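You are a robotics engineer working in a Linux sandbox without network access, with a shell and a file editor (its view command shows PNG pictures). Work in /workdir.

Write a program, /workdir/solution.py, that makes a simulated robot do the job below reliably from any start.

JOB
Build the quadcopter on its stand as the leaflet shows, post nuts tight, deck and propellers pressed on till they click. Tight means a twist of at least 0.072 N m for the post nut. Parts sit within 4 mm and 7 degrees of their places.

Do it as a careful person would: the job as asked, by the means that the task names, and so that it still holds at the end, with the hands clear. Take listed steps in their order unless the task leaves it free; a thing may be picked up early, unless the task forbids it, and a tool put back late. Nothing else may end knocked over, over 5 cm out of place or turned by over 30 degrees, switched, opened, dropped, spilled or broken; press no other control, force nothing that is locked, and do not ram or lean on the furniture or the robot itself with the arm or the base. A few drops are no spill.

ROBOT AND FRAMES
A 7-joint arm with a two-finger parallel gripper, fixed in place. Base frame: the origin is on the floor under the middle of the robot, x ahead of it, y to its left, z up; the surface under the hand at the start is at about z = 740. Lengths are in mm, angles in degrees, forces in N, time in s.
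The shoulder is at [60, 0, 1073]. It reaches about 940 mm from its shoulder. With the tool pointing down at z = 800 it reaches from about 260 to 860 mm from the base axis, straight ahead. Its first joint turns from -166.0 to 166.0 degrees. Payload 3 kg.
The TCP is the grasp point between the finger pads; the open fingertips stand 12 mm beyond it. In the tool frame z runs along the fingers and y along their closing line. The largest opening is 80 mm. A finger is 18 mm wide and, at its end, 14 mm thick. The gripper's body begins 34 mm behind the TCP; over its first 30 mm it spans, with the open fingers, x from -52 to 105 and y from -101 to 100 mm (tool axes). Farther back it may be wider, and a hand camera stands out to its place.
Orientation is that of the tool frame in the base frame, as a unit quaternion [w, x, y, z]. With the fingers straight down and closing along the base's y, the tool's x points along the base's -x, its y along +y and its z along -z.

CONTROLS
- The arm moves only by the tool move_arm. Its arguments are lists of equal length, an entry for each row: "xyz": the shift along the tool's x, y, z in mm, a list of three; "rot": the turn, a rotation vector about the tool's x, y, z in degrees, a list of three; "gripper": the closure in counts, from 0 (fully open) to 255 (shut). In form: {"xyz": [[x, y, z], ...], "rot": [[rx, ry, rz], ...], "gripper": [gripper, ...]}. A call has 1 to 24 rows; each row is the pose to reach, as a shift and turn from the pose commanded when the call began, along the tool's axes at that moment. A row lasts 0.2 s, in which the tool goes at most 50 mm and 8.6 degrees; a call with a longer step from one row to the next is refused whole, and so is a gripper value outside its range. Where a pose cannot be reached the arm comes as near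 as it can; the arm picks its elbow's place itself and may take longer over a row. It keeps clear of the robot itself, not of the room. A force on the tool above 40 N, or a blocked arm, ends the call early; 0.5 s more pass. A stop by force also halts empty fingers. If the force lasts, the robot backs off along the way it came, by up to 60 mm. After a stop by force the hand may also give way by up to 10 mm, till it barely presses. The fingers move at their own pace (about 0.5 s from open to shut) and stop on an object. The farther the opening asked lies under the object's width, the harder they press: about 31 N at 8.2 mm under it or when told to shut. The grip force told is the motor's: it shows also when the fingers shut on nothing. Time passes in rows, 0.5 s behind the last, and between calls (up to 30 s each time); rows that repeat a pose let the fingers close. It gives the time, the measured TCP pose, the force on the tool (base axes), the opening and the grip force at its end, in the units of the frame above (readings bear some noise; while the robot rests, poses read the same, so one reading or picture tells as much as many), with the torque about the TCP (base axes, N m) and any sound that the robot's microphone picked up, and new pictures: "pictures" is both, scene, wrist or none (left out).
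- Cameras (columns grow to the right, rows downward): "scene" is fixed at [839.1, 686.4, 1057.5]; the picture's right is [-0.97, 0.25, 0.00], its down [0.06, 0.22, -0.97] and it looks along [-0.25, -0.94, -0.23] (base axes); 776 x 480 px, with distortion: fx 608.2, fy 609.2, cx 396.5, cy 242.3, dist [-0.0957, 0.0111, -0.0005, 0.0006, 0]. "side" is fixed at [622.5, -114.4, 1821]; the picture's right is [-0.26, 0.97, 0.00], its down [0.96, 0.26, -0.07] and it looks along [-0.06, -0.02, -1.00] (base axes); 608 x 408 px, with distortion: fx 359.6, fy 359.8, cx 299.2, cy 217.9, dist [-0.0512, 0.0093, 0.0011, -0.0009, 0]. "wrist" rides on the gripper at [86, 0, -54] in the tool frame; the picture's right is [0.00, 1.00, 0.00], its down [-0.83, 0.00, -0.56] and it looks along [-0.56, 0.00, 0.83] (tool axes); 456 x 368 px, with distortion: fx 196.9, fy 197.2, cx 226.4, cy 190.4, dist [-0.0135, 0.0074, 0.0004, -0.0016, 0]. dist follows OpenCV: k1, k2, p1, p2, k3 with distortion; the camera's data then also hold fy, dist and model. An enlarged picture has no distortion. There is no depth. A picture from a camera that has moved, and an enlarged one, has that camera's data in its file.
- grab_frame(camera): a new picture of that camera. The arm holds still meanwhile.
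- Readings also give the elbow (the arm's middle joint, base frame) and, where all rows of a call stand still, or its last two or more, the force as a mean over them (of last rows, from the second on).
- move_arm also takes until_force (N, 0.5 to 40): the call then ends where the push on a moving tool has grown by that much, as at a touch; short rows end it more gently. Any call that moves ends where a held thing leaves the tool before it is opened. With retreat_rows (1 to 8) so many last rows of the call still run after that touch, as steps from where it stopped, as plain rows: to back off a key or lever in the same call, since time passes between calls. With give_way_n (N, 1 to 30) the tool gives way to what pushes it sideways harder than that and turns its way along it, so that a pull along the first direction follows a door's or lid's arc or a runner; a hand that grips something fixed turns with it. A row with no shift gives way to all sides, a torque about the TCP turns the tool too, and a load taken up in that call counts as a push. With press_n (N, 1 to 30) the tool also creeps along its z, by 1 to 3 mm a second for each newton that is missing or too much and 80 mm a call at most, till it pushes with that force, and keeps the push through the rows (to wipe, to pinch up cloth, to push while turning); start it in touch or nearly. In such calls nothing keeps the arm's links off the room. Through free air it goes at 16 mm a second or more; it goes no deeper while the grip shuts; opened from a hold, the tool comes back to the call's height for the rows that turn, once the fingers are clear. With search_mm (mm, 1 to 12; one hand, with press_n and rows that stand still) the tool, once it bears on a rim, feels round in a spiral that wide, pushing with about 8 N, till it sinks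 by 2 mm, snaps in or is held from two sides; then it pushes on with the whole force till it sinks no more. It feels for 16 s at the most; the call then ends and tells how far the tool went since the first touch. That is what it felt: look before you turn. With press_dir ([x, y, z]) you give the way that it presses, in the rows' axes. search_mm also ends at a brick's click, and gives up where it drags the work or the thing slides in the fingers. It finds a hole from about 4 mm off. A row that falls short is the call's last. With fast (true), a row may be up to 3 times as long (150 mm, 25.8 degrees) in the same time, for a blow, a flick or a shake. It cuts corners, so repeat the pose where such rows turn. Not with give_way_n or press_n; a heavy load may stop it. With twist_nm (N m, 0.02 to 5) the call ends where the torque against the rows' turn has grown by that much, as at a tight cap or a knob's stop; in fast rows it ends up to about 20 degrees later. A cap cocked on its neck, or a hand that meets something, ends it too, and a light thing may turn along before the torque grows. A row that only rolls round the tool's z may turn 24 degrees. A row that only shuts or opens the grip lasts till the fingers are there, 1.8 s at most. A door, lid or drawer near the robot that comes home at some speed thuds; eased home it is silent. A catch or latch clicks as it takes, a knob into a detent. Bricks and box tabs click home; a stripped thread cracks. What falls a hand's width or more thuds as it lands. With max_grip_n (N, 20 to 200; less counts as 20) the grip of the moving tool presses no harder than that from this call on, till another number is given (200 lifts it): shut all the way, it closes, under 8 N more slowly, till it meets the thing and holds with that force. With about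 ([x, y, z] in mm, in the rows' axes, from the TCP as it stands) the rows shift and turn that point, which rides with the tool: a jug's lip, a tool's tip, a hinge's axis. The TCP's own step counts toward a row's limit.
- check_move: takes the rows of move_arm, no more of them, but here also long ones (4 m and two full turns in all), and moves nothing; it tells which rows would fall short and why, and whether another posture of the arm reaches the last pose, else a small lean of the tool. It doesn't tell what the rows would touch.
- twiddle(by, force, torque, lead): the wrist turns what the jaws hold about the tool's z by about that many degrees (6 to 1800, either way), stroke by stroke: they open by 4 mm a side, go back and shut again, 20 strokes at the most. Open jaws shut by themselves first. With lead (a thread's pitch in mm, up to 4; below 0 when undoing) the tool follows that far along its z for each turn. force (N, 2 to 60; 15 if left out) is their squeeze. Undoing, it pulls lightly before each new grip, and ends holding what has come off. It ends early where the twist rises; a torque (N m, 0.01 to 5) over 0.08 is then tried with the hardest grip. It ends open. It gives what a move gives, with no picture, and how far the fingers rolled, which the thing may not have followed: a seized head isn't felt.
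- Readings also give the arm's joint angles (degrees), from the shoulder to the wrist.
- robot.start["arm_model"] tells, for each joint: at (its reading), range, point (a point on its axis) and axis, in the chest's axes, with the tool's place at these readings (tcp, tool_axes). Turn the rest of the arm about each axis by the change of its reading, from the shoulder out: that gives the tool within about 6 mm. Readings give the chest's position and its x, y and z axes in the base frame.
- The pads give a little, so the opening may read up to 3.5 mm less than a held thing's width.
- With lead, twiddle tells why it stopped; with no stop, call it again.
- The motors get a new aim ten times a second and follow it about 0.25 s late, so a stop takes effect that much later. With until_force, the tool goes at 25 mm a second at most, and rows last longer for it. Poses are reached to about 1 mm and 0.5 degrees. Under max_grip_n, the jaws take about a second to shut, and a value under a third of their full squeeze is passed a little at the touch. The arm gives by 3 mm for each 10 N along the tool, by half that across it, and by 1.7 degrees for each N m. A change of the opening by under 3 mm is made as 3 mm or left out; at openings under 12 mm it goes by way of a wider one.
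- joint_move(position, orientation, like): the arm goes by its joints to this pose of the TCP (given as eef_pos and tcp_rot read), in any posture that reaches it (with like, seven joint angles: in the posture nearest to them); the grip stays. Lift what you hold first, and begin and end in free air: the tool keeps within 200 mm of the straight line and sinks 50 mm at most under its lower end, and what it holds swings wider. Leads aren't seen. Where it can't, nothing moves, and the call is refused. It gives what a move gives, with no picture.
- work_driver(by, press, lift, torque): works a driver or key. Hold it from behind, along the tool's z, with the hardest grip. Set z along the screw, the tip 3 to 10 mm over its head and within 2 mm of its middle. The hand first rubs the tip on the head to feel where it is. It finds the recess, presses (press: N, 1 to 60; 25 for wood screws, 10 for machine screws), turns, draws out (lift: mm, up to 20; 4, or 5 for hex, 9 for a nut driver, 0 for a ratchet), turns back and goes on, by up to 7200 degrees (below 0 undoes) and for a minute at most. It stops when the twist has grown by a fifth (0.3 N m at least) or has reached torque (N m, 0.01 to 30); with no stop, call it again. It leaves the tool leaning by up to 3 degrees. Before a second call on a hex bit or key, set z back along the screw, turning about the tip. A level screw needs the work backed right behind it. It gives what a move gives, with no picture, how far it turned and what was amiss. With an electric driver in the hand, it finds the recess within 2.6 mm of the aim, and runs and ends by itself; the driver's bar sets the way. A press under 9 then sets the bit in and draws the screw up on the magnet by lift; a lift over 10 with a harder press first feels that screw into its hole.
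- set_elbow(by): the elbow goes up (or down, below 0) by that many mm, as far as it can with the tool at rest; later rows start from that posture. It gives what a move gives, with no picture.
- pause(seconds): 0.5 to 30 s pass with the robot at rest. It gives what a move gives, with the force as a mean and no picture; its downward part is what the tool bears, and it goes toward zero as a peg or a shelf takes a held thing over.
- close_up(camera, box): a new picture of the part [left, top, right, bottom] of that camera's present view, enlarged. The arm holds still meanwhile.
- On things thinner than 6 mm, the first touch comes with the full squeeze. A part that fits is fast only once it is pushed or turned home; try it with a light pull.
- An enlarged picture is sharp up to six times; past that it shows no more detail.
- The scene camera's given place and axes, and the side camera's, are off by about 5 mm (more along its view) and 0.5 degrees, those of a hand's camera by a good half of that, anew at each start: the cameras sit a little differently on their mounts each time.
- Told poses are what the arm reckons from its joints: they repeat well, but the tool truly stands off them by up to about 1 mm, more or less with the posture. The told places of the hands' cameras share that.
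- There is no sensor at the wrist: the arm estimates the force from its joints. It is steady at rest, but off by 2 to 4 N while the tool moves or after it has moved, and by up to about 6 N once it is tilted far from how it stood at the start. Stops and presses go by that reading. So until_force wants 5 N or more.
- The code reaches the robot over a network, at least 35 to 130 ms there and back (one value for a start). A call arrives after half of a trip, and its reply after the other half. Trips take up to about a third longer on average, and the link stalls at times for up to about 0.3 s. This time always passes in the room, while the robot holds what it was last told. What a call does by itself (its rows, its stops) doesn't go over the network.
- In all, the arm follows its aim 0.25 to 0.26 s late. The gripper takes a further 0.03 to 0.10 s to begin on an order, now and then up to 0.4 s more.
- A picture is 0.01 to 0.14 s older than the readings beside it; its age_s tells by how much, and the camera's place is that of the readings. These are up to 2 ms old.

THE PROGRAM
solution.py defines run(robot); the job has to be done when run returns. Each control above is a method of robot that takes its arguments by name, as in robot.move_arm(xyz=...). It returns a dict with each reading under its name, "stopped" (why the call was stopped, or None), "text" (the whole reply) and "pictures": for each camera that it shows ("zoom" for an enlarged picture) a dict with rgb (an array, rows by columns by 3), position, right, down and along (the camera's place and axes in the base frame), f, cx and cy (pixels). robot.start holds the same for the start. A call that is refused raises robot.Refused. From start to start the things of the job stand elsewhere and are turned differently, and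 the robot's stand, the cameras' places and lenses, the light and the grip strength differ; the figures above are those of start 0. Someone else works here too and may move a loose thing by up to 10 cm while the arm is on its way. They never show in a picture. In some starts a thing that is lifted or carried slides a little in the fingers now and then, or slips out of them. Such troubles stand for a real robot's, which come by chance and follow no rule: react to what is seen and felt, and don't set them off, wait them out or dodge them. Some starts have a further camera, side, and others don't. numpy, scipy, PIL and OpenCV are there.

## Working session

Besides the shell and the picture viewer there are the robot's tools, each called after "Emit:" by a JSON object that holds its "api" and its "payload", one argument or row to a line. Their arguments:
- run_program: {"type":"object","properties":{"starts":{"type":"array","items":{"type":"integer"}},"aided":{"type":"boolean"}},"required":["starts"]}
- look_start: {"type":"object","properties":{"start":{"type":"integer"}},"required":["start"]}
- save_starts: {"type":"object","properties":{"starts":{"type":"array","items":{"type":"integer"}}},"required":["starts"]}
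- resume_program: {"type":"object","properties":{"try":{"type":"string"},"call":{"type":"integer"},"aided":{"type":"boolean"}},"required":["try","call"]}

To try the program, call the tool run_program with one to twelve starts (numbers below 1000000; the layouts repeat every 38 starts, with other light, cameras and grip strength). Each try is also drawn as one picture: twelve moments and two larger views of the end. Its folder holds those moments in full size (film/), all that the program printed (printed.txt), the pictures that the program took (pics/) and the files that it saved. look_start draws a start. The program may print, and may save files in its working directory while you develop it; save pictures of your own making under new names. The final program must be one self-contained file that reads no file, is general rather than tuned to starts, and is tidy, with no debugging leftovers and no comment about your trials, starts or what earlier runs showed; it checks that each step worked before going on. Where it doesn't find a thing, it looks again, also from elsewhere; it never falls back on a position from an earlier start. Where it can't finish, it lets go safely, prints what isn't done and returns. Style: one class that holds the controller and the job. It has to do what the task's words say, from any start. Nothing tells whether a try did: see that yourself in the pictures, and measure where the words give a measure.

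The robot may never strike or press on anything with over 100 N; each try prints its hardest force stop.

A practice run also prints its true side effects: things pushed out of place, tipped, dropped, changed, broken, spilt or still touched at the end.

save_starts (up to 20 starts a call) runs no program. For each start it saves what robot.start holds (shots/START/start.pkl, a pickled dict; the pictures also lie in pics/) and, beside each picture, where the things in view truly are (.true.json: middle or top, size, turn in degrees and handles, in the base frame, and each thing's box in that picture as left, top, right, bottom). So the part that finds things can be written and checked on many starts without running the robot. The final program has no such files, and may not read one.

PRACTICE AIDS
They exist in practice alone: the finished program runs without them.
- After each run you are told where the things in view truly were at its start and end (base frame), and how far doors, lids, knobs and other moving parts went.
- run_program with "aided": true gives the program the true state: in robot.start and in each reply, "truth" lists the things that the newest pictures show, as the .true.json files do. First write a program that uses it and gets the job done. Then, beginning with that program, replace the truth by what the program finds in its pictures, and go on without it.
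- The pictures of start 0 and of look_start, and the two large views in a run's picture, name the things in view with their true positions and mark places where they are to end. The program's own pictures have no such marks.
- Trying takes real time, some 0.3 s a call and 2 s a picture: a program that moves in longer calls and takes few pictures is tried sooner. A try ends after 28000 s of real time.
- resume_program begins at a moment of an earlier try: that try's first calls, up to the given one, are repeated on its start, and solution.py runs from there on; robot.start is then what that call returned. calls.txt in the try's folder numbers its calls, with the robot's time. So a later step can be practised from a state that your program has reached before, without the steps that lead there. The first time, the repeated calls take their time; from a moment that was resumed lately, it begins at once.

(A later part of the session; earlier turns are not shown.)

Emit:
{"api": "run_program", "payload": {
  "starts": [154,155,156,157,158,159,160,161,162,163,164,165]
}}

```text
start 154: the program ran to its end; ended at 2285 s after 1329 calls; force stops 1, the hardest at 40 N; side effects: none; picture: runs/035_start154/film.png
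truly, at the start (base frame, mm): frame plate middle [586.0, 405.0, 759.0], turned 26.0 degrees; red motor arm middle [391.0, 467.0, 755.0], turned -100.0 degrees; red motor arm middle [306.0, 467.0, 755.0], turned 91.0 degrees; black motor arm middle [530.0, 299.0, 755.0], turned 4.0 degrees; black motor arm middle [345.0, 233.0, 755.0], turned 67.0 degrees; power board middle [513.0, -50.0, 752.0], turned -90.0 degrees; autopilot board middle [513.0, -135.0, 753.0], turned 0.0 degrees; flight camera middle [639.0, 136.0, 751.0], turned -54.0 degrees; small battery middle [590.0, -70.0, 753.0], turned -40.0 degrees; post nut middle [449.0, -76.0, 747.0], turned -11.0 degrees; post nut middle [449.0, 22.0, 747.0], turned -91.0 degrees; post nut middle [370.0, -54.0, 747.0], turned 59.0 degrees; post nut middle [729.0, -145.0, 747.0], turned -24.0 degrees; battery deck middle [606.0, -202.0, 748.0], turned -110.0 degrees; orange propeller middle [315.0, 22.0, 747.0], turned -80.0 degrees; white propeller middle [288.0, -130.0, 747.0], turned -86.0 degrees
truly, at the end (base frame, mm): frame plate middle [458.0, 136.0, 770.0], turned -90.0 degrees; red motor arm middle [410.0, 88.0, 779.0], turned -135.0 degrees; red motor arm middle [410.0, 184.0, 779.0], turned 135.0 degrees; black motor arm middle [506.0, 88.0, 779.0], turned -45.0 degrees; black motor arm middle [506.0, 183.0, 779.0], turned 45.0 degrees; power board middle [459.0, 135.0, 771.0], turned -180.0 degrees; autopilot board middle [458.0, 136.0, 790.0], turned -90.0 degrees; flight camera middle [406.0, 136.0, 774.0], turned -90.0 degrees; small battery middle [458.0, 136.0, 812.0], turned -90.0 degrees; post nut middle [438.0, 156.0, 785.0], turned 112.0 degrees; post nut middle [478.0, 156.0, 785.0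], turned -109.0 degrees; post nut middle [438.0, 116.0, 785.0], turned -149.0 degrees; post nut middle [478.0, 116.0, 785.0], turned -62.0 degrees; battery deck middle [458.0, 136.0, 803.0], turned -90.0 degrees; orange propeller middle [378.0, 216.0, 794.0], turned -45.0 degrees; white propeller middle [378.0, 56.0, 794.0], turned 45.0 degrees
Trying again: the red arm does not go into its seat
Trying again: the red arm has moved
Trying again: the black arm does not go into its seat
The quadcopter is built.

start 155: the program ran to its end; ended at 2486 s after 1398 calls; force stops 1, the hardest at 40 N; side effects: none; picture: runs/035_start155/film.png
truly, at the start (base frame, mm): frame plate middle [754.0, 546.0, 758.0], turned 27.0 degrees; red motor arm middle [581.0, 504.0, 755.0], turned 117.0 degrees; red motor arm middle [496.0, 503.0, 755.0], turned 107.0 degrees; black motor arm middle [669.0, 647.0, 755.0], turned -176.0 degrees; black motor arm middle [739.0, 383.0, 755.0], turned -70.0 degrees; power board middle [654.0, 94.0, 752.0], turned -86.0 degrees; autopilot board middle [663.0, 15.0, 753.0], turned 0.0 degrees; flight camera middle [662.0, 161.0, 751.0], turned -88.0 degrees; small battery middle [743.0, 139.0, 753.0], turned 27.0 degrees; post nut middle [556.0, 415.0, 747.0], turned 23.0 degrees; post nut middle [600.0, 174.0, 747.0], turned -16.0 degrees; post nut middle [728.0, -4.0, 747.0], turned -39.0 degrees; post nut middle [747.0, 237.0, 747.0], turned 15.0 degrees; battery deck middle [676.0, -94.0, 748.0], turned -95.0 degrees; orange propeller middle [447.0, 200.0, 747.0], turned 162.0 degrees; white propeller middle [481.0, 48.0, 747.0], turned 91.0 degrees
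truly, at the end (base frame, mm): frame plate middle [608.0, 285.0, 770.0], turned -90.0 degrees; red motor arm middle [561.0, 238.0, 779.0], turned -135.0 degrees; red motor arm middle [560.0, 334.0, 779.0], turned 135.0 degrees; black motor arm middle [656.0, 333.0, 779.0], turned 45.0 degrees; black motor arm middle [656.0, 237.0, 779.0], turned -45.0 degrees; power board middle [609.0, 286.0, 771.0], turned -180.0 degrees; autopilot board middle [609.0, 285.0, 790.0], turned -90.0 degrees; flight camera middle [556.0, 286.0, 774.0], turned -90.0 degrees; small battery middle [608.0, 285.0, 812.0], turned -90.0 degrees; post nut middle [588.0, 265.0, 785.0], turned -124.0 degrees; post nut middle [628.0, 265.0, 785.0], turned 118.0 degrees; post nut middle [588.0, 305.0, 785.0], turned -129.0 degrees; post nut middle [628.0, 305.0, 785.0], turned -70.0 degrees; battery deck middle [608.0, 285.0, 803.0], turned -90.0 degrees; orange propeller middle [528.0, 366.0, 794.0], turned -45.0 degrees; white propeller middle [528.0, 206.0, 794.0], turned -135.0 degrees
Trying again: the black arm does not sit right
Trying again: the black arm has moved
Trying again: the white propeller is not where it was
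The quadcopter is built.

start 156: the program ran to its end; ended at 2029 s after 1116 calls; force stops 0; side effects: none; picture: runs/035_start156/film.png
truly, at the start (base frame, mm): frame plate middle [439.0, 569.0, 749.0], turned 129.0 degrees; red motor arm middle [315.0, 480.0, 755.0], turned -133.0 degrees; red motor arm middle [186.0, 487.0, 755.0], turned -36.0 degrees; black motor arm middle [279.0, 542.0, 755.0], turned -114.0 degrees; black motor arm middle [423.0, 715.0, 755.0], turned -83.0 degrees; power board middle [646.0, 292.0, 752.0], turned -45.0 degrees; autopilot board middle [703.0, 221.0, 753.0], turned 42.0 degrees; flight camera middle [726.0, 289.0, 751.0], turned -8.0 degrees; small battery middle [787.0, 267.0, 753.0], turned -81.0 degrees; post nut middle [307.0, 350.0, 747.0], turned -103.0 degrees; post nut middle [687.0, -23.0, 747.0], turned -145.0 degrees; post nut middle [633.0, -7.0, 747.0], turned 16.0 degrees; post nut middle [606.0, 331.0, 747.0], turned -159.0 degrees; battery deck middle [546.0, 247.0, 748.0], turned -162.0 degrees; orange propeller middle [643.0, 72.0, 747.0], turned -35.0 degrees; white propeller middle [558.0, 83.0, 747.0], turned -44.0 degrees
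truly, at the end (base frame, mm): frame plate middle [476.0, 384.0, 770.0], turned -45.0 degrees; red motor arm middle [408.0, 384.0, 779.0], turned -180.0 degrees; red motor arm middle [477.0, 317.0, 779.0], turned -90.0 degrees; black motor arm middle [544.0, 384.0, 779.0], turned 0.0 degrees; black motor arm middle [477.0, 452.0, 779.0], turned 90.0 degrees; power board middle [477.0, 385.0, 771.0], turned -135.0 degrees; autopilot board middle [477.0, 385.0, 790.0], turned -45.0 degrees; flight camera middle [439.0, 348.0, 774.0], turned -45.0 degrees; small battery middle [476.0, 384.0, 812.0], turned 135.0 degrees; post nut middle [505.0, 384.0, 785.0], turned -129.0 degrees; post nut middle [476.0, 356.0, 785.0], turned -89.0 degrees; post nut middle [476.0, 413.0, 785.0], turned -109.0 degrees; post nut middle [448.0, 384.0, 785.0], turned -142.0 degrees; battery deck middle [476.0, 384.0, 803.0], turned 135.0 degrees; orange propeller middle [363.0, 384.0, 794.0], turned 0.0 degrees; white propeller middle [477.0, 271.0, 794.0], turned -90.0 degrees
Trying again: the lying nut has moved
The quadcopter is built.

start 157: the program ran to its end; ended at 2178 s after 1249 calls; force stops 0; side effects: none; picture: runs/035_start157/film.png
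truly, at the start (base frame, mm): frame plate middle [625.0, 563.0, 755.0], turned -21.0 degrees; red motor arm middle [423.0, 391.0, 755.0], turned 2.0 degrees; red motor arm middle [308.0, 344.0, 755.0], turned 100.0 degrees; black motor arm middle [348.0, 483.0, 755.0], turned 4.0 degrees; black motor arm middle [531.0, 399.0, 755.0], turned 102.0 degrees; power board middle [518.0, 45.0, 752.0], turned -98.0 degrees; autopilot board middle [519.0, -30.0, 753.0], turned -2.0 degrees; flight camera middle [611.0, -44.0, 751.0], turned -53.0 degrees; small battery middle [681.0, -86.0, 753.0], turned 34.0 degrees; post nut middle [299.0, 196.0, 747.0], turned -161.0 degrees; post nut middle [320.0, -200.0, 747.0], turned 134.0 degrees; post nut middle [448.0, -163.0, 747.0], turned 125.0 degrees; post nut middle [652.0, -148.0, 747.0], turned 106.0 degrees; battery deck middle [528.0, -138.0, 748.0], turned -91.0 degrees; orange propeller middle [387.0, 81.0, 747.0], turned 1.0 degrees; white propeller middle [322.0, -46.0, 747.0], turned -69.0 degrees
truly, at the end (base frame, mm): frame plate middle [458.0, 235.0, 770.0], turned -90.0 degrees; red motor arm middle [410.0, 284.0, 779.0], turned 135.0 degrees; red motor arm middle [410.0, 188.0, 779.0], turned -136.0 degrees; black motor arm middle [506.0, 187.0, 779.0], turned -45.0 degrees; black motor arm middle [506.0, 283.0, 779.0], turned 45.0 degrees; power board middle [458.0, 236.0, 771.0], turned 179.0 degrees; autopilot board middle [458.0, 235.0, 790.0], turned -90.0 degrees; flight camera middle [406.0, 235.0, 774.0], turned -90.0 degrees; small battery middle [458.0, 235.0, 812.0], turned 90.0 degrees; post nut middle [438.0, 216.0, 785.0], turned -93.0 degrees; post nut middle [478.0, 215.0, 785.0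], turned -127.0 degrees; post nut middle [478.0, 255.0, 785.0], turned -65.0 degrees; post nut middle [438.0, 256.0, 785.0], turned 83.0 degrees; battery deck middle [458.0, 235.0, 803.0], turned 90.0 degrees; orange propeller middle [379.0, 316.0, 794.0], turned 134.0 degrees; white propeller middle [378.0, 157.0, 794.0], turned 45.0 degrees
Trying again: the nut slipped out of the fingers
The quadcopter is built.

start 158: the program ran to its end; ended at 2096 s after 1174 calls; force stops 2, the hardest at 40 N; side effects: none; picture: runs/035_start158/film.png
truly, at the start (base frame, mm): frame plate middle [600.0, 653.0, 756.0], turned -21.0 degrees; red motor arm middle [499.0, 537.0, 755.0], turned 78.0 degrees; red motor arm middle [347.0, 548.0, 755.0], turned 89.0 degrees; black motor arm middle [412.0, 641.0, 755.0], turned -76.0 degrees; black motor arm middle [665.0, 475.0, 755.0], turned -9.0 degrees; power board middle [568.0, 152.0, 752.0], turned -89.0 degrees; autopilot board middle [563.0, 65.0, 753.0], turned 0.0 degrees; flight camera middle [633.0, 177.0, 751.0], turned 151.0 degrees; small battery middle [670.0, 51.0, 753.0], turned -104.0 degrees; post nut middle [392.0, 443.0, 747.0], turned -16.0 degrees; post nut middle [665.0, 285.0, 747.0], turned -20.0 degrees; post nut middle [422.0, 144.0, 747.0], turned -157.0 degrees; post nut middle [686.0, 332.0, 747.0], turned -12.0 degrees; battery deck middle [668.0, -29.0, 748.0], turned -70.0 degrees; orange propeller middle [340.0, 63.0, 747.0], turned -91.0 degrees; white propeller middle [477.0, 226.0, 750.0], turned -8.0 degrees
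truly, at the end (base frame, mm): frame plate middle [508.0, 336.0, 770.0], turned -90.0 degrees; red motor arm middle [460.0, 384.0, 779.0], turned 135.0 degrees; red motor arm middle [460.0, 287.0, 779.0], turned -135.0 degrees; black motor arm middle [556.0, 288.0, 779.0], turned -45.0 degrees; black motor arm middle [556.0, 383.0, 779.0], turned 45.0 degrees; power board middle [508.0, 336.0, 771.0], turned 180.0 degrees; autopilot board middle [508.0, 336.0, 790.0], turned -90.0 degrees; flight camera middle [456.0, 336.0, 774.0], turned -90.0 degrees; small battery middle [508.0, 336.0, 812.0], turned 91.0 degrees; post nut middle [488.0, 316.0, 785.0], turned -115.0 degrees; post nut middle [528.0, 356.0, 785.0], turned -90.0 degrees; post nut middle [528.0, 316.0, 785.0], turned -129.0 degrees; post nut middle [488.0, 356.0, 785.0], turned -131.0 degrees; battery deck middle [508.0, 336.0, 803.0], turned -90.0 degrees; orange propeller middle [588.0, 256.0, 794.0], turned -45.0 degrees; white propeller middle [588.0, 415.0, 794.0], turned 45.0 degrees
Trying again: a move was stopped: stopped in row 1: the force on the tool passed its limit at 40 N (the readings are from after the stop); the commanded pose is now the measured one
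Trying again: the white propeller has moved
The quadcopter is built.

start 159: the program ran to its end; ended at 2400 s after 1337 calls; force stops 0; side effects: none; picture: runs/035_start159/film.png
truly, at the start (base frame, mm): frame plate middle [356.0, 478.0, 749.0], turned 111.0 degrees; red motor arm middle [569.0, 678.0, 755.0], turned -177.0 degrees; red motor arm middle [298.0, 627.0, 755.0], turned 94.0 degrees; black motor arm middle [380.0, 636.0, 755.0], turned -109.0 degrees; black motor arm middle [606.0, 542.0, 755.0], turned 72.0 degrees; power board middle [508.0, 156.0, 752.0], turned -92.0 degrees; autopilot board middle [513.0, 65.0, 753.0], turned 0.0 degrees; flight camera middle [619.0, 334.0, 751.0], turned -110.0 degrees; small battery middle [718.0, -23.0, 753.0], turned 69.0 degrees; post nut middle [324.0, 259.0, 747.0], turned -145.0 degrees; post nut middle [620.0, 52.0, 747.0], turned 171.0 degrees; post nut middle [601.0, 234.0, 747.0], turned -43.0 degrees; post nut middle [568.0, 323.0, 747.0], turned -73.0 degrees; battery deck middle [502.0, -27.0, 748.0], turned -174.0 degrees; orange propeller middle [570.0, 12.0, 747.0], turned -91.0 degrees; white propeller middle [358.0, -15.0, 747.0], turned 46.0 degrees
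truly, at the end (base frame, mm): frame plate middle [459.0, 335.0, 770.0], turned -90.0 degrees; red motor arm middle [410.0, 384.0, 779.0], turned 135.0 degrees; red motor arm middle [410.0, 287.0, 779.0], turned -135.0 degrees; black motor arm middle [506.0, 287.0, 779.0], turned -45.0 degrees; black motor arm middle [506.0, 383.0, 779.0], turned 45.0 degrees; power board middle [458.0, 335.0, 771.0], turned 180.0 degrees; autopilot board middle [459.0, 335.0, 790.0], turned -90.0 degrees; flight camera middle [406.0, 336.0, 774.0], turned -90.0 degrees; small battery middle [459.0, 335.0, 812.0], turned 90.0 degrees; post nut middle [438.0, 315.0, 785.0], turned 142.0 degrees; post nut middle [439.0, 355.0, 785.0], turned -99.0 degrees; post nut middle [479.0, 355.0, 785.0], turned -132.0 degrees; post nut middle [478.0, 315.0, 785.0], turned -42.0 degrees; battery deck middle [459.0, 335.0, 803.0], turned -91.0 degrees; orange propeller middle [538.0, 255.0, 794.0], turned -45.0 degrees; white propeller middle [378.0, 255.0, 794.0], turned 45.0 degrees
Trying again: the camera slipped out of the fingers
Trying again: the fingers met something beside the camera
The quadcopter is built.

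start 160: the program ran to its end; ended at 2108 s after 1182 calls; force stops 0; side effects: none; picture: runs/035_start160/film.png
truly, at the start (base frame, mm): frame plate middle [795.0, -10.0, 758.0], turned 126.0 degrees; red motor arm middle [734.0, 131.0, 755.0], turned -34.0 degrees; red motor arm middle [543.0, -16.0, 755.0], turned -53.0 degrees; black motor arm middle [607.0, 62.0, 755.0], turned 22.0 degrees; black motor arm middle [678.0, -7.0, 755.0], turned 55.0 degrees; power board middle [403.0, -325.0, 752.0], turned -129.0 degrees; autopilot board middle [340.0, -397.0, 753.0], turned -48.0 degrees; flight camera middle [572.0, -248.0, 751.0], turned 25.0 degrees; small battery middle [499.0, -567.0, 753.0], turned -108.0 degrees; post nut middle [497.0, -349.0, 747.0], turned 14.0 degrees; post nut middle [325.0, -186.0, 747.0], turned -9.0 degrees; post nut middle [643.0, -270.0, 747.0], turned 90.0 degrees; post nut middle [404.0, -87.0, 747.0], turned -154.0 degrees; battery deck middle [298.0, -490.0, 748.0], turned 21.0 degrees; orange propeller middle [229.0, -338.0, 747.0], turned 173.0 degrees; white propeller middle [388.0, -39.0, 747.0], turned -145.0 degrees
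truly, at the end (base frame, mm): frame plate middle [491.0, -158.0, 770.0], turned -135.0 degrees; red motor arm middle [490.0, -90.0, 779.0], turned 90.0 degrees; red motor arm middle [423.0, -158.0, 779.0], turned -180.0 degrees; black motor arm middle [491.0, -225.0, 779.0], turned -90.0 degrees; black motor arm middle [559.0, -158.0, 779.0], turned 0.0 degrees; power board middle [491.0, -158.0, 771.0], turned -135.0 degrees; autopilot board middle [491.0, -158.0, 790.0], turned -135.0 degrees; flight camera middle [454.0, -121.0, 774.0], turned -135.0 degrees; small battery middle [490.0, -157.0, 812.0], turned -135.0 degrees; post nut middle [519.0, -158.0, 785.0], turned -173.0 degrees; post nut middle [491.0, -130.0, 785.0], turned 24.0 degrees; post nut middle [491.0, -186.0, 785.0], turned 176.0 degrees; post nut middle [462.0, -158.0, 785.0], turned -136.0 degrees; battery deck middle [491.0, -158.0, 803.0], turned 45.0 degrees; orange propeller middle [491.0, -271.0, 794.0], turned -90.0 degrees; white propeller middle [604.0, -158.0, 794.0], turned 179.0 degrees
The quadcopter is built.

start 161: the program ran to its end; ended at 2025 s after 1116 calls; force stops 0; side effects: none; picture: runs/035_start161/film.png
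truly, at the start (base frame, mm): frame plate middle [272.0, 765.0, 759.0], turned 50.0 degrees; red motor arm middle [133.0, 695.0, 755.0], turned 137.0 degrees; red motor arm middle [31.0, 600.0, 755.0], turned 121.0 degrees; black motor arm middle [137.0, 617.0, 755.0], turned -50.0 degrees; black motor arm middle [181.0, 728.0, 755.0], turned 131.0 degrees; power board middle [504.0, 433.0, 752.0], turned -45.0 degrees; autopilot board middle [564.0, 367.0, 753.0], turned 40.0 degrees; flight camera middle [405.0, 410.0, 751.0], turned -77.0 degrees; small battery middle [683.0, 499.0, 753.0], turned 67.0 degrees; post nut middle [347.0, 375.0, 748.0], turned -46.0 degrees; post nut middle [245.0, 450.0, 747.0], turned -45.0 degrees; post nut middle [588.0, 448.0, 747.0], turned 161.0 degrees; post nut middle [350.0, 268.0, 747.0], turned -8.0 degrees; battery deck middle [629.0, 308.0, 748.0], turned -83.0 degrees; orange propeller middle [203.0, 418.0, 747.0], turned -31.0 degrees; white propeller middle [425.0, 267.0, 747.0], turned 123.0 degrees
truly, at the end (base frame, mm): frame plate middle [334.0, 526.0, 770.0], turned -45.0 degrees; red motor arm middle [266.0, 526.0, 779.0], turned 180.0 degrees; red motor arm middle [334.0, 458.0, 779.0], turned -90.0 degrees; black motor arm middle [335.0, 594.0, 779.0], turned 90.0 degrees; black motor arm middle [403.0, 525.0, 779.0], turned 0.0 degrees; power board middle [334.0, 526.0, 771.0], turned -135.0 degrees; autopilot board middle [335.0, 525.0, 790.0], turned -45.0 degrees; flight camera middle [297.0, 489.0, 774.0], turned -45.0 degrees; small battery middle [334.0, 525.0, 812.0], turned -45.0 degrees; post nut middle [335.0, 554.0, 785.0], turned -125.0 degrees; post nut middle [334.0, 497.0, 785.0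], turned -124.0 degrees; post nut middle [363.0, 526.0, 785.0], turned 178.0 degrees; post nut middle [306.0, 526.0, 785.0], turned -112.0 degrees; battery deck middle [334.0, 526.0, 803.0], turned 135.0 degrees; orange propeller middle [221.0, 526.0, 794.0], turned -179.0 degrees; white propeller middle [334.0, 412.0, 794.0], turned -90.0 degrees
Trying again: the white propeller has moved
The quadcopter is built.

start 162: the program ran to its end; ended at 2202 s after 1218 calls; force stops 1, the hardest at 40 N; side effects: none; picture: runs/035_start162/film.png
truly, at the start (base frame, mm): frame plate middle [176.0, 768.0, 749.0], turned 34.0 degrees; red motor arm middle [-109.0, 756.0, 755.0], turned 44.0 degrees; red motor arm middle [-27.0, 556.0, 755.0], turned -49.0 degrees; black motor arm middle [-20.0, 696.0, 755.0], turned 112.0 degrees; black motor arm middle [108.0, 673.0, 755.0], turned 44.0 degrees; power board middle [355.0, 432.0, 752.0], turned -39.0 degrees; autopilot board middle [418.0, 372.0, 753.0], turned 29.0 degrees; flight camera middle [316.0, 481.0, 751.0], turned -120.0 degrees; small battery middle [415.0, 563.0, 753.0], turned -130.0 degrees; post nut middle [317.0, 573.0, 747.0], turned 172.0 degrees; post nut middle [281.0, 647.0, 747.0], turned -154.0 degrees; post nut middle [135.0, 629.0, 747.0], turned -109.0 degrees; post nut middle [373.0, 501.0, 747.0], turned 11.0 degrees; battery deck middle [622.0, 504.0, 748.0], turned 141.0 degrees; orange propeller middle [309.0, 352.0, 747.0], turned -23.0 degrees; white propeller middle [302.0, 229.0, 747.0], turned 127.0 degrees
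truly, at the end (base frame, mm): frame plate middle [193.0, 526.0, 770.0], turned -45.0 degrees; red motor arm middle [125.0, 526.0, 779.0], turned -180.0 degrees; red motor arm middle [192.0, 458.0, 779.0], turned -90.0 degrees; black motor arm middle [193.0, 594.0, 779.0], turned 91.0 degrees; black motor arm middle [261.0, 526.0, 779.0], turned 0.0 degrees; power board middle [193.0, 527.0, 771.0], turned -135.0 degrees; autopilot board middle [192.0, 526.0, 790.0], turned -45.0 degrees; flight camera middle [155.0, 489.0, 774.0], turned -45.0 degrees; small battery middle [192.0, 526.0, 812.0], turned -46.0 degrees; post nut middle [221.0, 526.0, 785.0], turned -137.0 degrees; post nut middle [193.0, 554.0, 785.0], turned -48.0 degrees; post nut middle [193.0, 497.0, 785.0], turned -80.0 degrees; post nut middle [165.0, 526.0, 785.0], turned -85.0 degrees; battery deck middle [193.0, 526.0, 803.0], turned -46.0 degrees; orange propeller middle [306.0, 526.0, 794.0], turned -180.0 degrees; white propeller middle [192.0, 639.0, 794.0], turned 90.0 degrees
Trying again: the black arm has moved
The quadcopter is built.

start 163: the program ran to its end; ended at 2143 s after 1162 calls; force stops 1, the hardest at 40 N; side effects: none; picture: runs/035_start163/film.png
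truly, at the start (base frame, mm): frame plate middle [635.0, 399.0, 749.0], turned 167.0 degrees; red motor arm middle [320.0, 350.0, 755.0], turned 61.0 degrees; red motor arm middle [329.0, 598.0, 755.0], turned 84.0 degrees; black motor arm middle [363.0, 485.0, 755.0], turned -8.0 degrees; black motor arm middle [567.0, 611.0, 755.0], turned -163.0 degrees; power board middle [514.0, 107.0, 752.0], turned -92.0 degrees; autopilot board middle [503.0, 12.0, 753.0], turned -8.0 degrees; flight camera middle [477.0, 428.0, 751.0], turned -158.0 degrees; small battery middle [619.0, 69.0, 753.0], turned 129.0 degrees; post nut middle [349.0, 160.0, 747.0], turned -79.0 degrees; post nut middle [324.0, -157.0, 747.0], turned 151.0 degrees; post nut middle [321.0, 245.0, 747.0], turned -93.0 degrees; post nut middle [484.0, 169.0, 747.0], turned -29.0 degrees; battery deck middle [621.0, -19.0, 748.0], turned -115.0 degrees; orange propeller middle [443.0, -11.0, 747.0], turned -88.0 degrees; white propeller middle [337.0, -25.0, 747.0], turned -101.0 degrees
truly, at the end (base frame, mm): frame plate middle [458.0, 285.0, 770.0], turned -90.0 degrees; red motor arm middle [410.0, 334.0, 779.0], turned 135.0 degrees; red motor arm middle [410.0, 238.0, 779.0], turned -135.0 degrees; black motor arm middle [506.0, 238.0, 779.0], turned -45.0 degrees; black motor arm middle [506.0, 333.0, 779.0], turned 45.0 degrees; power board middle [458.0, 286.0, 771.0], turned -180.0 degrees; autopilot board middle [459.0, 286.0, 790.0], turned -90.0 degrees; flight camera middle [406.0, 285.0, 774.0], turned -90.0 degrees; small battery middle [458.0, 285.0, 812.0], turned 90.0 degrees; post nut middle [478.0, 305.0, 785.0], turned -132.0 degrees; post nut middle [438.0, 265.0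, 785.0], turned 147.0 degrees; post nut middle [478.0, 265.0, 785.0], turned -97.0 degrees; post nut middle [438.0, 305.0, 785.0], turned -125.0 degrees; battery deck middle [458.0, 285.0, 803.0], turned -90.0 degrees; orange propeller middle [538.0, 206.0, 794.0], turned 135.0 degrees; white propeller middle [378.0, 206.0, 794.0], turned -135.0 degrees
Trying again: the red arm has moved
The quadcopter is built.

start 164: the program ran to its end; ended at 2220 s after 1241 calls; force stops 2, the hardest at 40 N; side effects: none; picture: runs/035_start164/film.png
truly, at the start (base frame, mm): frame plate middle [519.0, 400.0, 755.0], turned -87.0 degrees; red motor arm middle [700.0, 468.0, 755.0], turned 141.0 degrees; red motor arm middle [321.0, 428.0, 755.0], turned -123.0 degrees; black motor arm middle [338.0, 293.0, 755.0], turned 24.0 degrees; black motor arm middle [621.0, 251.0, 755.0], turned -35.0 degrees; power board middle [505.0, -5.0, 752.0], turned -99.0 degrees; autopilot board middle [524.0, -91.0, 753.0], turned 26.0 degrees; flight camera middle [394.0, -55.0, 751.0], turned 31.0 degrees; small battery middle [487.0, 67.0, 753.0], turned -86.0 degrees; post nut middle [405.0, -197.0, 747.0], turned 73.0 degrees; post nut middle [394.0, 74.0, 747.0], turned -99.0 degrees; post nut middle [662.0, 154.0, 747.0], turned -93.0 degrees; post nut middle [565.0, 76.0, 747.0], turned -19.0 degrees; battery deck middle [673.0, -131.0, 748.0], turned -45.0 degrees; orange propeller middle [354.0, -115.0, 747.0], turned -90.0 degrees; white propeller middle [295.0, -113.0, 747.0], turned -104.0 degrees
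truly, at the end (base frame, mm): frame plate middle [459.0, 185.0, 770.0], turned -90.0 degrees; red motor arm middle [411.0, 137.0, 779.0], turned -135.0 degrees; red motor arm middle [411.0, 233.0, 779.0], turned 136.0 degrees; black motor arm middle [506.0, 138.0, 779.0], turned -45.0 degrees; black motor arm middle [506.0, 233.0, 779.0], turned 45.0 degrees; power board middle [459.0, 186.0, 771.0], turned -90.0 degrees; autopilot board middle [459.0, 185.0, 790.0], turned -90.0 degrees; flight camera middle [406.0, 185.0, 774.0], turned -90.0 degrees; small battery middle [459.0, 185.0, 812.0], turned -91.0 degrees; post nut middle [479.0, 205.0, 785.0], turned -130.0 degrees; post nut middle [439.0, 165.0, 785.0], turned 137.0 degrees; post nut middle [439.0, 205.0, 785.0], turned -173.0 degrees; post nut middle [479.0, 165.0, 785.0], turned -171.0 degrees; battery deck middle [459.0, 185.0, 803.0], turned -90.0 degrees; orange propeller middle [538.0, 105.0, 794.0], turned -45.0 degrees; white propeller middle [538.0, 265.0, 794.0], turned 45.0 degrees
Trying again: the lying nut slipped out of the fingers
Trying again: the battery slipped out of the fingers
The quadcopter is built.

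start 165: the program ran to its end; ended at 1999 s after 1116 calls; force stops 0; side effects: none; picture: runs/035_start165/film.png
truly, at the start (base frame, mm): frame plate middle [185.0, 717.0, 757.0], turned 163.0 degrees; red motor arm middle [278.0, 775.0, 755.0], turned -47.0 degrees; red motor arm middle [-11.0, 609.0, 755.0], turned -9.0 degrees; black motor arm middle [102.0, 519.0, 755.0], turned -30.0 degrees; black motor arm middle [225.0, 597.0, 755.0], turned -123.0 degrees; power board middle [459.0, 397.0, 752.0], turned -40.0 degrees; autopilot board middle [537.0, 340.0, 753.0], turned 34.0 degrees; flight camera middle [480.0, 531.0, 751.0], turned -137.0 degrees; small battery middle [434.0, 569.0, 753.0], turned -28.0 degrees; post nut middle [178.0, 397.0, 747.0], turned -92.0 degrees; post nut middle [563.0, 524.0, 747.0], turned -161.0 degrees; post nut middle [412.0, 336.0, 747.0], turned -152.0 degrees; post nut middle [347.0, 603.0, 747.0], turned 45.0 degrees; battery deck middle [666.0, 471.0, 748.0], turned -78.0 degrees; orange propeller middle [425.0, 202.0, 747.0], turned -26.0 degrees; white propeller middle [453.0, 83.0, 747.0], turned 128.0 degrees
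truly, at the end (base frame, mm): frame plate middle [299.0, 490.0, 770.0], turned -45.0 degrees; red motor arm middle [232.0, 490.0, 779.0], turned -179.0 degrees; red motor arm middle [300.0, 423.0, 779.0], turned -90.0 degrees; black motor arm middle [367.0, 491.0, 779.0], turned 0.0 degrees; black motor arm middle [299.0, 558.0, 779.0], turned 90.0 degrees; power board middle [299.0, 491.0, 771.0], turned -45.0 degrees; autopilot board middle [299.0, 490.0, 790.0], turned -44.0 degrees; flight camera middle [262.0, 453.0, 774.0], turned -45.0 degrees; small battery middle [299.0, 491.0, 812.0], turned 135.0 degrees; post nut middle [328.0, 491.0, 785.0], turned -89.0 degrees; post nut middle [299.0, 519.0, 785.0], turned -91.0 degrees; post nut middle [300.0, 462.0, 785.0], turned -90.0 degrees; post nut middle [271.0, 490.0, 785.0], turned -130.0 degrees; battery deck middle [299.0, 490.0, 803.0], turned -45.0 degrees; orange propeller middle [412.0, 491.0, 794.0], turned 1.0 degrees; white propeller middle [299.0, 603.0, 794.0], turned 90.0 degrees
Trying again: the lying nut has moved
The quadcopter is built.
```

```bash
cd /workdir; cmp solution.py solution_035.py.bak && echo same; cat /tmp/ends.py; python3 /tmp/ends.py 035 154 155 156 157 158 159 160 161 162 163 164 165; ls runs/035_start154 runs/035_start154/film
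```

```text
same
import sys,cv2,numpy as np
run=sys.argv[1]; ss=sys.argv[2:]
ims=[]
for s in ss:
    im=cv2.imread(f'/workdir/runs/{run}_start{s}/film.png')[600:,712:1208]
    cv2.putText(im,s,(5,390),0,0.9,(0,0,255),2); ims.append(im)
while len(ims)%4: ims.append(ims[0]*0)
cv2.imwrite('/tmp/a.png',np.vstack([np.hstack(ims[i:i+4]) for i in range(0,len(ims),4)]))
runs/035_start154:
calls.txt
film
film.png
pics
printed.txt
solution.py

runs/035_start154/film:
00_0s.png
01_48s.png
02_120s.png
03_192s.png
04_303s.png
05_471s.png
06_719s.png
07_937s.png
08_1173s.png
09_1475s.png
10_1956s.png
11_2285s.png
```

View /tmp/a.png

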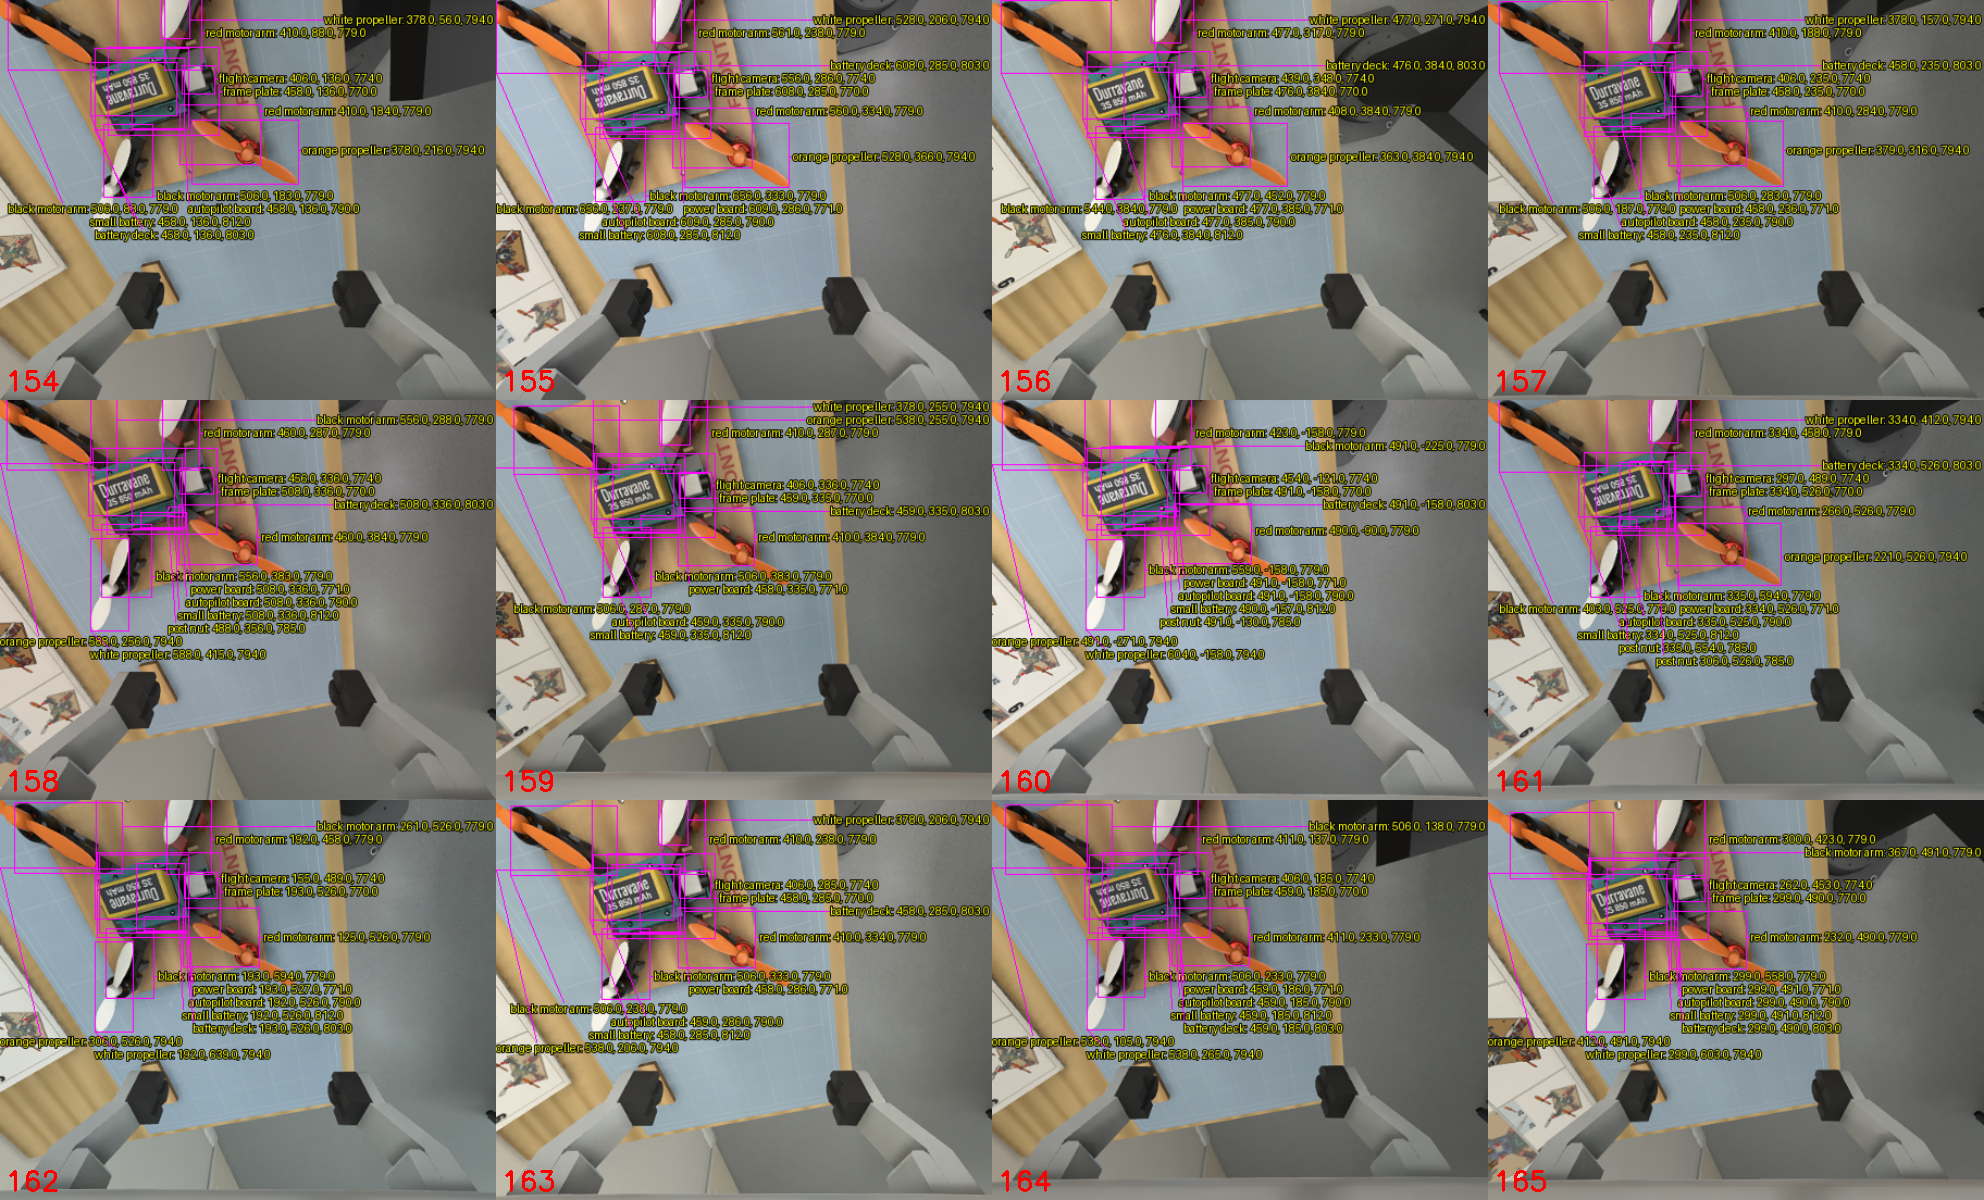

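```bash
cd /workdir; for f in runs/0{24,26,28}_*/log.txt; do grep -B2 "passed its limit" $f | cut -c1-170 | sed "s|^|$(basename $(dirname $f)) |"; done | cut -c1-190 | head -70
```

```text
024_start26 [915 t1689] DRAG white propeller [169.76 280.11  -0.34] yaw -94.8 tilt 0.0 tool [163.8  280.63  28.85] yaw 175.2 tilt 30.0
024_start26 [919 t1709]   descend left 1.32 err [ 0.92 -0.03 -1.   -0.01 -0.06 -0.05] F [-0.7  0.  -0.6]
024_start26 [920 t1713]    STOP: stopped in row 20: the force on the tool passed its limit at 40 N (the readings are from after the s F [-1.3  1.  -0.4] w 0.0 at [169.01 337.94  25.1
024_start26 --
024_start26 [944 t1761] DRAG white propeller [183.98 343.87  -0.91] yaw -97.0 tilt 0.0 tool [178.47 341.54  28.29] yaw -157.0 tilt 30.0
024_start26 [948 t1778]   descend left 1.44 err [-0.02  0.07 -1.68  0.03  0.06 -0.01] F [-1.1  0.2 -0.3]
024_start26 [949 t1780]    STOP: stopped in row 9: the force on the tool passed its limit at 40 N (the readings are from after the st F [-1.   0.6 -1.3] w 0.0 at [173.01 352.74  26.1
024_start26 --
024_start26 [962 t1796] DRAG white propeller [183.46 351.9   -0.62] yaw -98.0 tilt 0.0 tool [177.91 349.66  28.57] yaw -158.0 tilt 30.0
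024_start26 [965 t1811]   descend left 1.36 err [ 0.25  0.15 -1.42  0.12 -0.   -0.23] F [-0.2  0.1  0. ]
024_start26 [966 t1813]    STOP: stopped in row 8: the force on the tool passed its limit at 40 N (the readings are from after the st F [-0.6  0.4  0. ] w 0.0 at [175.21 353.44  25.5
024_start26 --
024_start26 [1013 t1905] DRAG white propeller [185.63 355.78  -0.16] yaw -101.3 tilt 0.0 tool [179.66 355.41  29.03] yaw -176.3 tilt 30.0
024_start26 [1016 t1922]   descend left 0.69 err [-0.13  0.13 -0.88 -0.18  0.15  0.07] F [-1.2  0.3 -0.5]
024_start26 [1017 t1924]    STOP: stopped in row 7: the force on the tool passed its limit at 40 N (the readings are from after the st F [-0.5  0.6 -2.3] w 0.0 at [179.31 360.84  25.
024_start26 --
024_start26 [1030 t1940] DRAG white propeller [188.79 360.39  -0.34] yaw -101.0 tilt 0.0 tool [183.14 358.45  28.85] yaw -161.0 tilt 30.0
024_start26 [1034 t1956]   descend left 0.37 err [-0.63 -0.1  -0.79  0.28 -0.22  0.07] F [-1.   1.8  5.3]
024_start26 [1035 t1960]    STOP: stopped in row 18: the force on the tool passed its limit at 40 N (the readings are from after the s F [-0.5  0.7 -0.1] w 0.0 at [166.52 405.64  26.
024_start26 --
024_start26 [1047 t1975] DRAG white propeller [176.4  401.05  -0.19] yaw -105.5 tilt 0.0 tool [170.61 399.56  29.01] yaw -165.5 tilt 30.0
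024_start26 [1050 t1991]   descend left 1.1 err [ 0.53  0.12 -0.96  0.07 -0.08 -0.09] F [-1.4  0.5  1. ]
024_start26 [1051 t1995]    STOP: stopped in row 18: the force on the tool passed its limit at 40 N (the readings are from after the s F [-0.9  0.8  0.7] w 0.0 at [158.52 444.54  15.
024_start30 [197 t280] locate plate [ 64.64 215.59  -0.58] yaw 23.2 tilt 0.1 moved 4.5 fits 3 shown 0.93 o008
024_start30 [197 t280] grasp plate grip [ 0.  -0.  12.2] yaw 180 lean 0 w 55.8 o 65.8
024_start30 [206 t291]    STOP: stopped in row 8: the force on the tool passed its limit at 40 N (the readings are from after the st F [1.1 1.8 2.2] w 66.1 at [ 64.39 215.85  12.78] 
024_start49 [123 t149]   base plate [-0.17 -0.1   0.26  0.01  0.03  0.01] shown 0.82 o014
024_start49 [126 t152]   base plate [ 0.19 -0.23 -0.03  0.    0.02  0.01] shown 0.79 o015
024_start49 [128 t155]    STOP: stopped in row 11: the force on the tool passed its limit at 40 N (the readings are from after the s F [ 0.4 -1.1  1. ] w 12.9 at [40.45 40.62 39.24] 
024_start50 [215 t302]   descend left 0.41 err [-0.3   0.42 -0.5   0.39  0.04  0.04] F [ 0.5 -1.4  3.2]
024_start50 [215 t302]   inserted [-0.44 -0.34  4.41  0.38 -0.04  0.06]
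024_start50 [216 t303]    STOP: stopped in row 1: the force on the tool passed its limit at 40 N (the readings are from after the st F [-0.7 -1.2  1.4] w 17.6 at [-41.94  41.86  41.0
024_start54 [348 t577]   held red arm w 12.9 d [-0.05 -0.18  0.11] dp [-0.03 -0.01 -0.01] fits 1 shown 0.79 o027 
024_start54 [349 t577]   base plate [-0.04 -0.19  0.18  0.01  0.   -0.03] shown 0.86 o028
024_start54 [350 t581]    STOP: stopped in row 11: the force on the tool passed its limit at 40 N (the readings are from after the s F [-0.8 -0.4 -2.3] w 12.9 at [ 40.77 -40.93  39.2
024_start55 [497 t784] locate lying nut [ 155.34 -185.63    0.77] yaw 36.4 tilt 0.2 moved 2.2 fits 19 shown 0.64 o070
024_start55 [497 t784] grasp lying nut grip [ 6.12  0.   15.65] yaw -0 lean 45 w 14 o 24
024_start55 [508 t799]    STOP: stopped in row 5: the force on the tool passed its limit at 40 N (the readings are from after the st F [ 0.6  0.3 -0.7] w 24.1 at [ 159.09 -181.57   1
024_start57 [449 t711] locate lying nut [  92.31 -191.43   -0.57] yaw -37.3 tilt 0.1 moved 1.5 fits 19 shown 0.81 o065
024_start57 [449 t711] grasp lying nut grip [ 6.12  0.   15.65] yaw -0 lean 45 w 14 o 24
024_start57 [460 t725]    STOP: stopped in row 5: the force on the tool passed its limit at 40 N (the readings are from after the st F [ 1.4 -3.1  2.7] w 23.8 at [  97.12 -194.93   1
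024_start58 [1031 t1818] DRAG white propeller [-89.82 400.99  -0.75] yaw -0.2 tilt 0.1 tool [-89.87 400.99  26.55] yaw -105.2 tilt 0.1
024_start58 [1035 t1832]   descend left 2.91 err [-0.07 -0.65 -2.91 -0.03  0.11 -0.23] F [ 2.3 -0.6  1.2]
024_start58 [1036 t1834]    STOP: stopped in row 8: the force on the tool passed its limit at 40 N (the readings are from after the st F [ 1.4 -0.6  1.5] w 0.0 at [-97.02 400.11  26.
026_start79 [184 t270] grasp plate grip [ 0.  -0.  12.2] yaw 180 lean 0 w 55.8 o 65.80000000000018
026_start79 [194 t285]   descend left 0.66 err [-0.12 -0.21 -0.66  0.01 -0.16 -0.29] F [-1.8 -0.7  3.2]
026_start79 [195 t286]    STOP: stopped in row 1: the force on the tool passed its limit at 40 N (the readings are from after the st F [ 0.2 -2.3 -0.7] w 58.0 at [ -48.1  -211.6    1
026_start83 [689 t1376] grasp lying nut grip [-0.   0.  13.5] yaw -0 lean 0 w 14 o 24.000000000000085
026_start83 [698 t1390]   descend left -0.11 err [-0.06 -0.1   0.11 -0.3   0.08  0.24] F [-5.3 -7.2 19. ]
026_start83 [699 t1391]    STOP: stopped in row 1: the force on the tool passed its limit at 40 N (the readings are from after the st F [ 0.4 -3.  -1.4] w 13.0 at [140.05  81.36  13.
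026_start85 [796 t1643] grasp deck grip [-0.   0.  17.2] yaw -0 lean 0 w 33.6 o 43.6
026_start85 [806 t1657]   descend left -0.06 err [-0.18  0.48  0.06  0.14 -0.45  0.11] F [ 0.7 -0.6  0.2]
026_start85 [807 t1658]    STOP: stopped in row 1: the force on the tool passed its limit at 40 N (the readings are from after the st F [ 0.8 -1.4 -0.2] w 34.4 at [-54.86 361.86  16.
028_start108 [2356 t3950] grasp power board grip [-0.   0.   9.5] yaw -0 lean 0 w 53.9 o 63.90000000000009
028_start108 [2366 t3963]   descend left 0.64 err [ 0.42 -0.03 -0.64 -0.11  0.01  0.05] F [ 2.  -0.1  5.3]
028_start108 [2367 t3964]    STOP: stopped in row 1: the force on the tool passed its limit at 40 N (the readings are from after the st F [0.9 0.2 4.2] w 59.4 at [  27.69 -195.01   12
028_start110 [745 t1322]   held lying nut w 12.9 d [-0.01  0.02 -0.05] dp [-0.01 -0.01  0.01] fits 1 shown 0.90 o095 TRUE [-1.1  0.7  0.1] tilt 90
028_start110 [747 t1328]   descend left 0.56 err [-0.03  0.41 -0.57  0.05 -0.05  0.43] F [-0.9  1.9 -0.5]
028_start110 [748 t1329]    STOP: stopped in row 1: the force on the tool passed its limit at 40 N (the readings are from after the st F [-0.5  0.  -3.1] w 21.0 at [ 151.19 -183.7    
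028_start110 --
028_start110 [1408 t2552] DRAG orange propeller [-14.78  71.83  24.81] yaw -29.2 tilt 13.4 tool [-16.53  72.47  39.59] yaw 135.8 tilt 15.1
028_start110 [1413 t2573]   descend left 1.66 err [ 0.16  0.63 -1.68  0.01 -0.41  0.05] F [-1.5  0.   2.3]
028_start110 [1414 t2577]    STOP: stopped in row 21: the force on the tool passed its limit at 40 N (the readings are from after the s F [-0.9 -0.8 -1.9] w 0.0 at [-77.32 131.2   14.
028_start111 [814 t1416]   descend left -0.04 err [ 0.16  0.6   0.22  0.24  0.16 -0.28] F [-3.7 -0.7  4.3]
028_start111 [817 t1420]   held lying nut w 12.7 d [ 0.02  0.08 -0.02] dp [-0.22 -0.01 -0.3 ] fits 1 shown 0.77 o089 TRUE [ 0.1  0.3 -0.8] tilt 90
028_start111 [820 t1424]    STOP: the force on the tool passed its limit at 40 N (the readings are from after the stop); the commanded F [-2.3 -0.8  0.9] w 12.7 at [  73.82 -232.39   
028_start111 [820 t1424] SETBACK a move was stopped: the force on the tool passed its limit at 40 N (the readings are from after the stop); the commanded pose is now the measured one
028_start114 [1789 t3448] locate autopilot [159.89 170.13   6.32] yaw 88.7 tilt 0.2 moved 1.9 fits 70 shown 0.89 o177
028_start114 [1789 t3448] grasp autopilot grip [ 0.    3.36 -8.06] yaw 90 lean 15 w 53.8 o 63.800000000000125
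028_start114 [1799 t3465]    STOP: stopped in row 1: the force on the tool passed its limit at 40 N (the readings are from after the st F [-0.2 -1.8 -1.1] w 64.1 at [157.18 169.84  14
```

```bash
cd /workdir; sed -n 1,40p solution.py; grep -n -i -E "open\(|pickle|truth|aided|imwrite|debug|TODO|trial|start [0-9]|sleep|^class |^def run|print\(" solution.py; grep -n "#" solution.py | grep -v -- "-----" | cut -c1-150; wc -l solution.py; python3 -m py_compile solution.py && echo compiles; for s in 154 155 156 157 158 159 160 161 162 163 164 165; do cmp runs/035_start$s/solution.py solution.py; done
```

```text
"""Builds the quadcopter on its stand, step by step as the leaflet shows.

The hand camera finds the parts by colour and measures them by fitting the edges of
simple solid models to enlarged pictures. Lengths are in mm, angles in degrees.
"""
import contextlib
import itertools

import cv2
import numpy as np
from scipy.ndimage import binary_opening
from scipy.spatial import ConvexHull, cKDTree
from scipy.spatial.transform import Rotation


# ---------------------------------------------------------------- poses

def pose(x=0.0, y=0.0, z=0.0, yaw=0.0, pitch=0.0, roll=0.0):
    """A 4 x 4 pose from a place and three turns."""
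    T = np.eye(4)
    T[:3, :3] = Rotation.from_euler("ZYX", [yaw, pitch, roll], degrees=True).as_matrix()
    T[:3, 3] = x, y, z
    return T


def nudge(step):
    """A pose from a shift and a rotation vector."""
    T = np.eye(4)
    T[:3, :3] = cv2.Rodrigues(np.radians(np.asarray(step[3:6], float)))[0]
    T[:3, 3] = step[:3]
    return T


def poses_of(turns, places):
    """Many poses at once, from their rotations and places."""
    poses = np.tile(np.eye(4), (len(places), 1, 1))
    poses[:, :3, :3], poses[:, :3, 3] = turns.as_matrix(), places
    return poses


521:class Setback(Exception):
525:class Refusal(Setback):
529:class Stuck(Exception):
533:class QuadcopterBuilder:
1894:        print("Trying again:", why)
1915:                    print(f"The {kind} is fastened, but the pictures do not confirm its place.")
1960:            print("Giving up:", why)
1964:        print("Not fitted: " + ", ".join(left) if left else "The quadcopter is built.")
1967:def run(robot):
417:# The first joint's true limit to the left, where the arm meets the post on the robot's own stand.
420:# The cells of the bench's map, and the middles of the pictures that cover it, in the stand's axes (x to its front).
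425:# Ranges of hue, saturation and value once the picture is balanced on the blue mat.
443:# The hand without its fingers, as boxes (x0, x1, y0, y1, z0, z1) in the tool's axes.
449:# An upright nut's pose in the axes of one that lies on its side.
457:# For each part, by the last word of its name: the grips to fit it with, and further ones that only serve to shift it.
486:# The thick middles at which parts that have tipped over are rolled back.
489:# How far above its seat a part first meets its guides.
492:# How far above its seat a first touch may leave a part, and from how high it may be let go.
495:# How far the hand stays above a grip or a seat on its way there, and the heights over the table at which it may travel.
498:# The height of the face on which a part is pressed home.
500:# The twists asked of a nut, call by call: 0.072 N m is tight, and a weak grip may slip at the higher ones.
502:# The pitch of the posts' thread, and the least turn that runs a nut down.
504:# Ways to look at a spot, as (slant of the line of sight, lean of the tool), and first guesses of how a part may lie.
508:# The turns that lay a part on each of its six sides, in four headings.
726:        # The elbow wanders off to the side while the wrist turns a nut.
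1488:        # The jaws centre and square the part; only the error along their faces remains.
1588:        # A propeller rolls over unless it is slid about along its blades.
1634:        # A lying nut spins out of a grip that is askew, so it is rather slid.
1748:        # A propeller's blade hides the motor from straight above, so the first look is from beside it.
1959:        except Exception as why:  # Whatever ends the job early, the hand still has to get clear.
1968 solution.py
compiles
```

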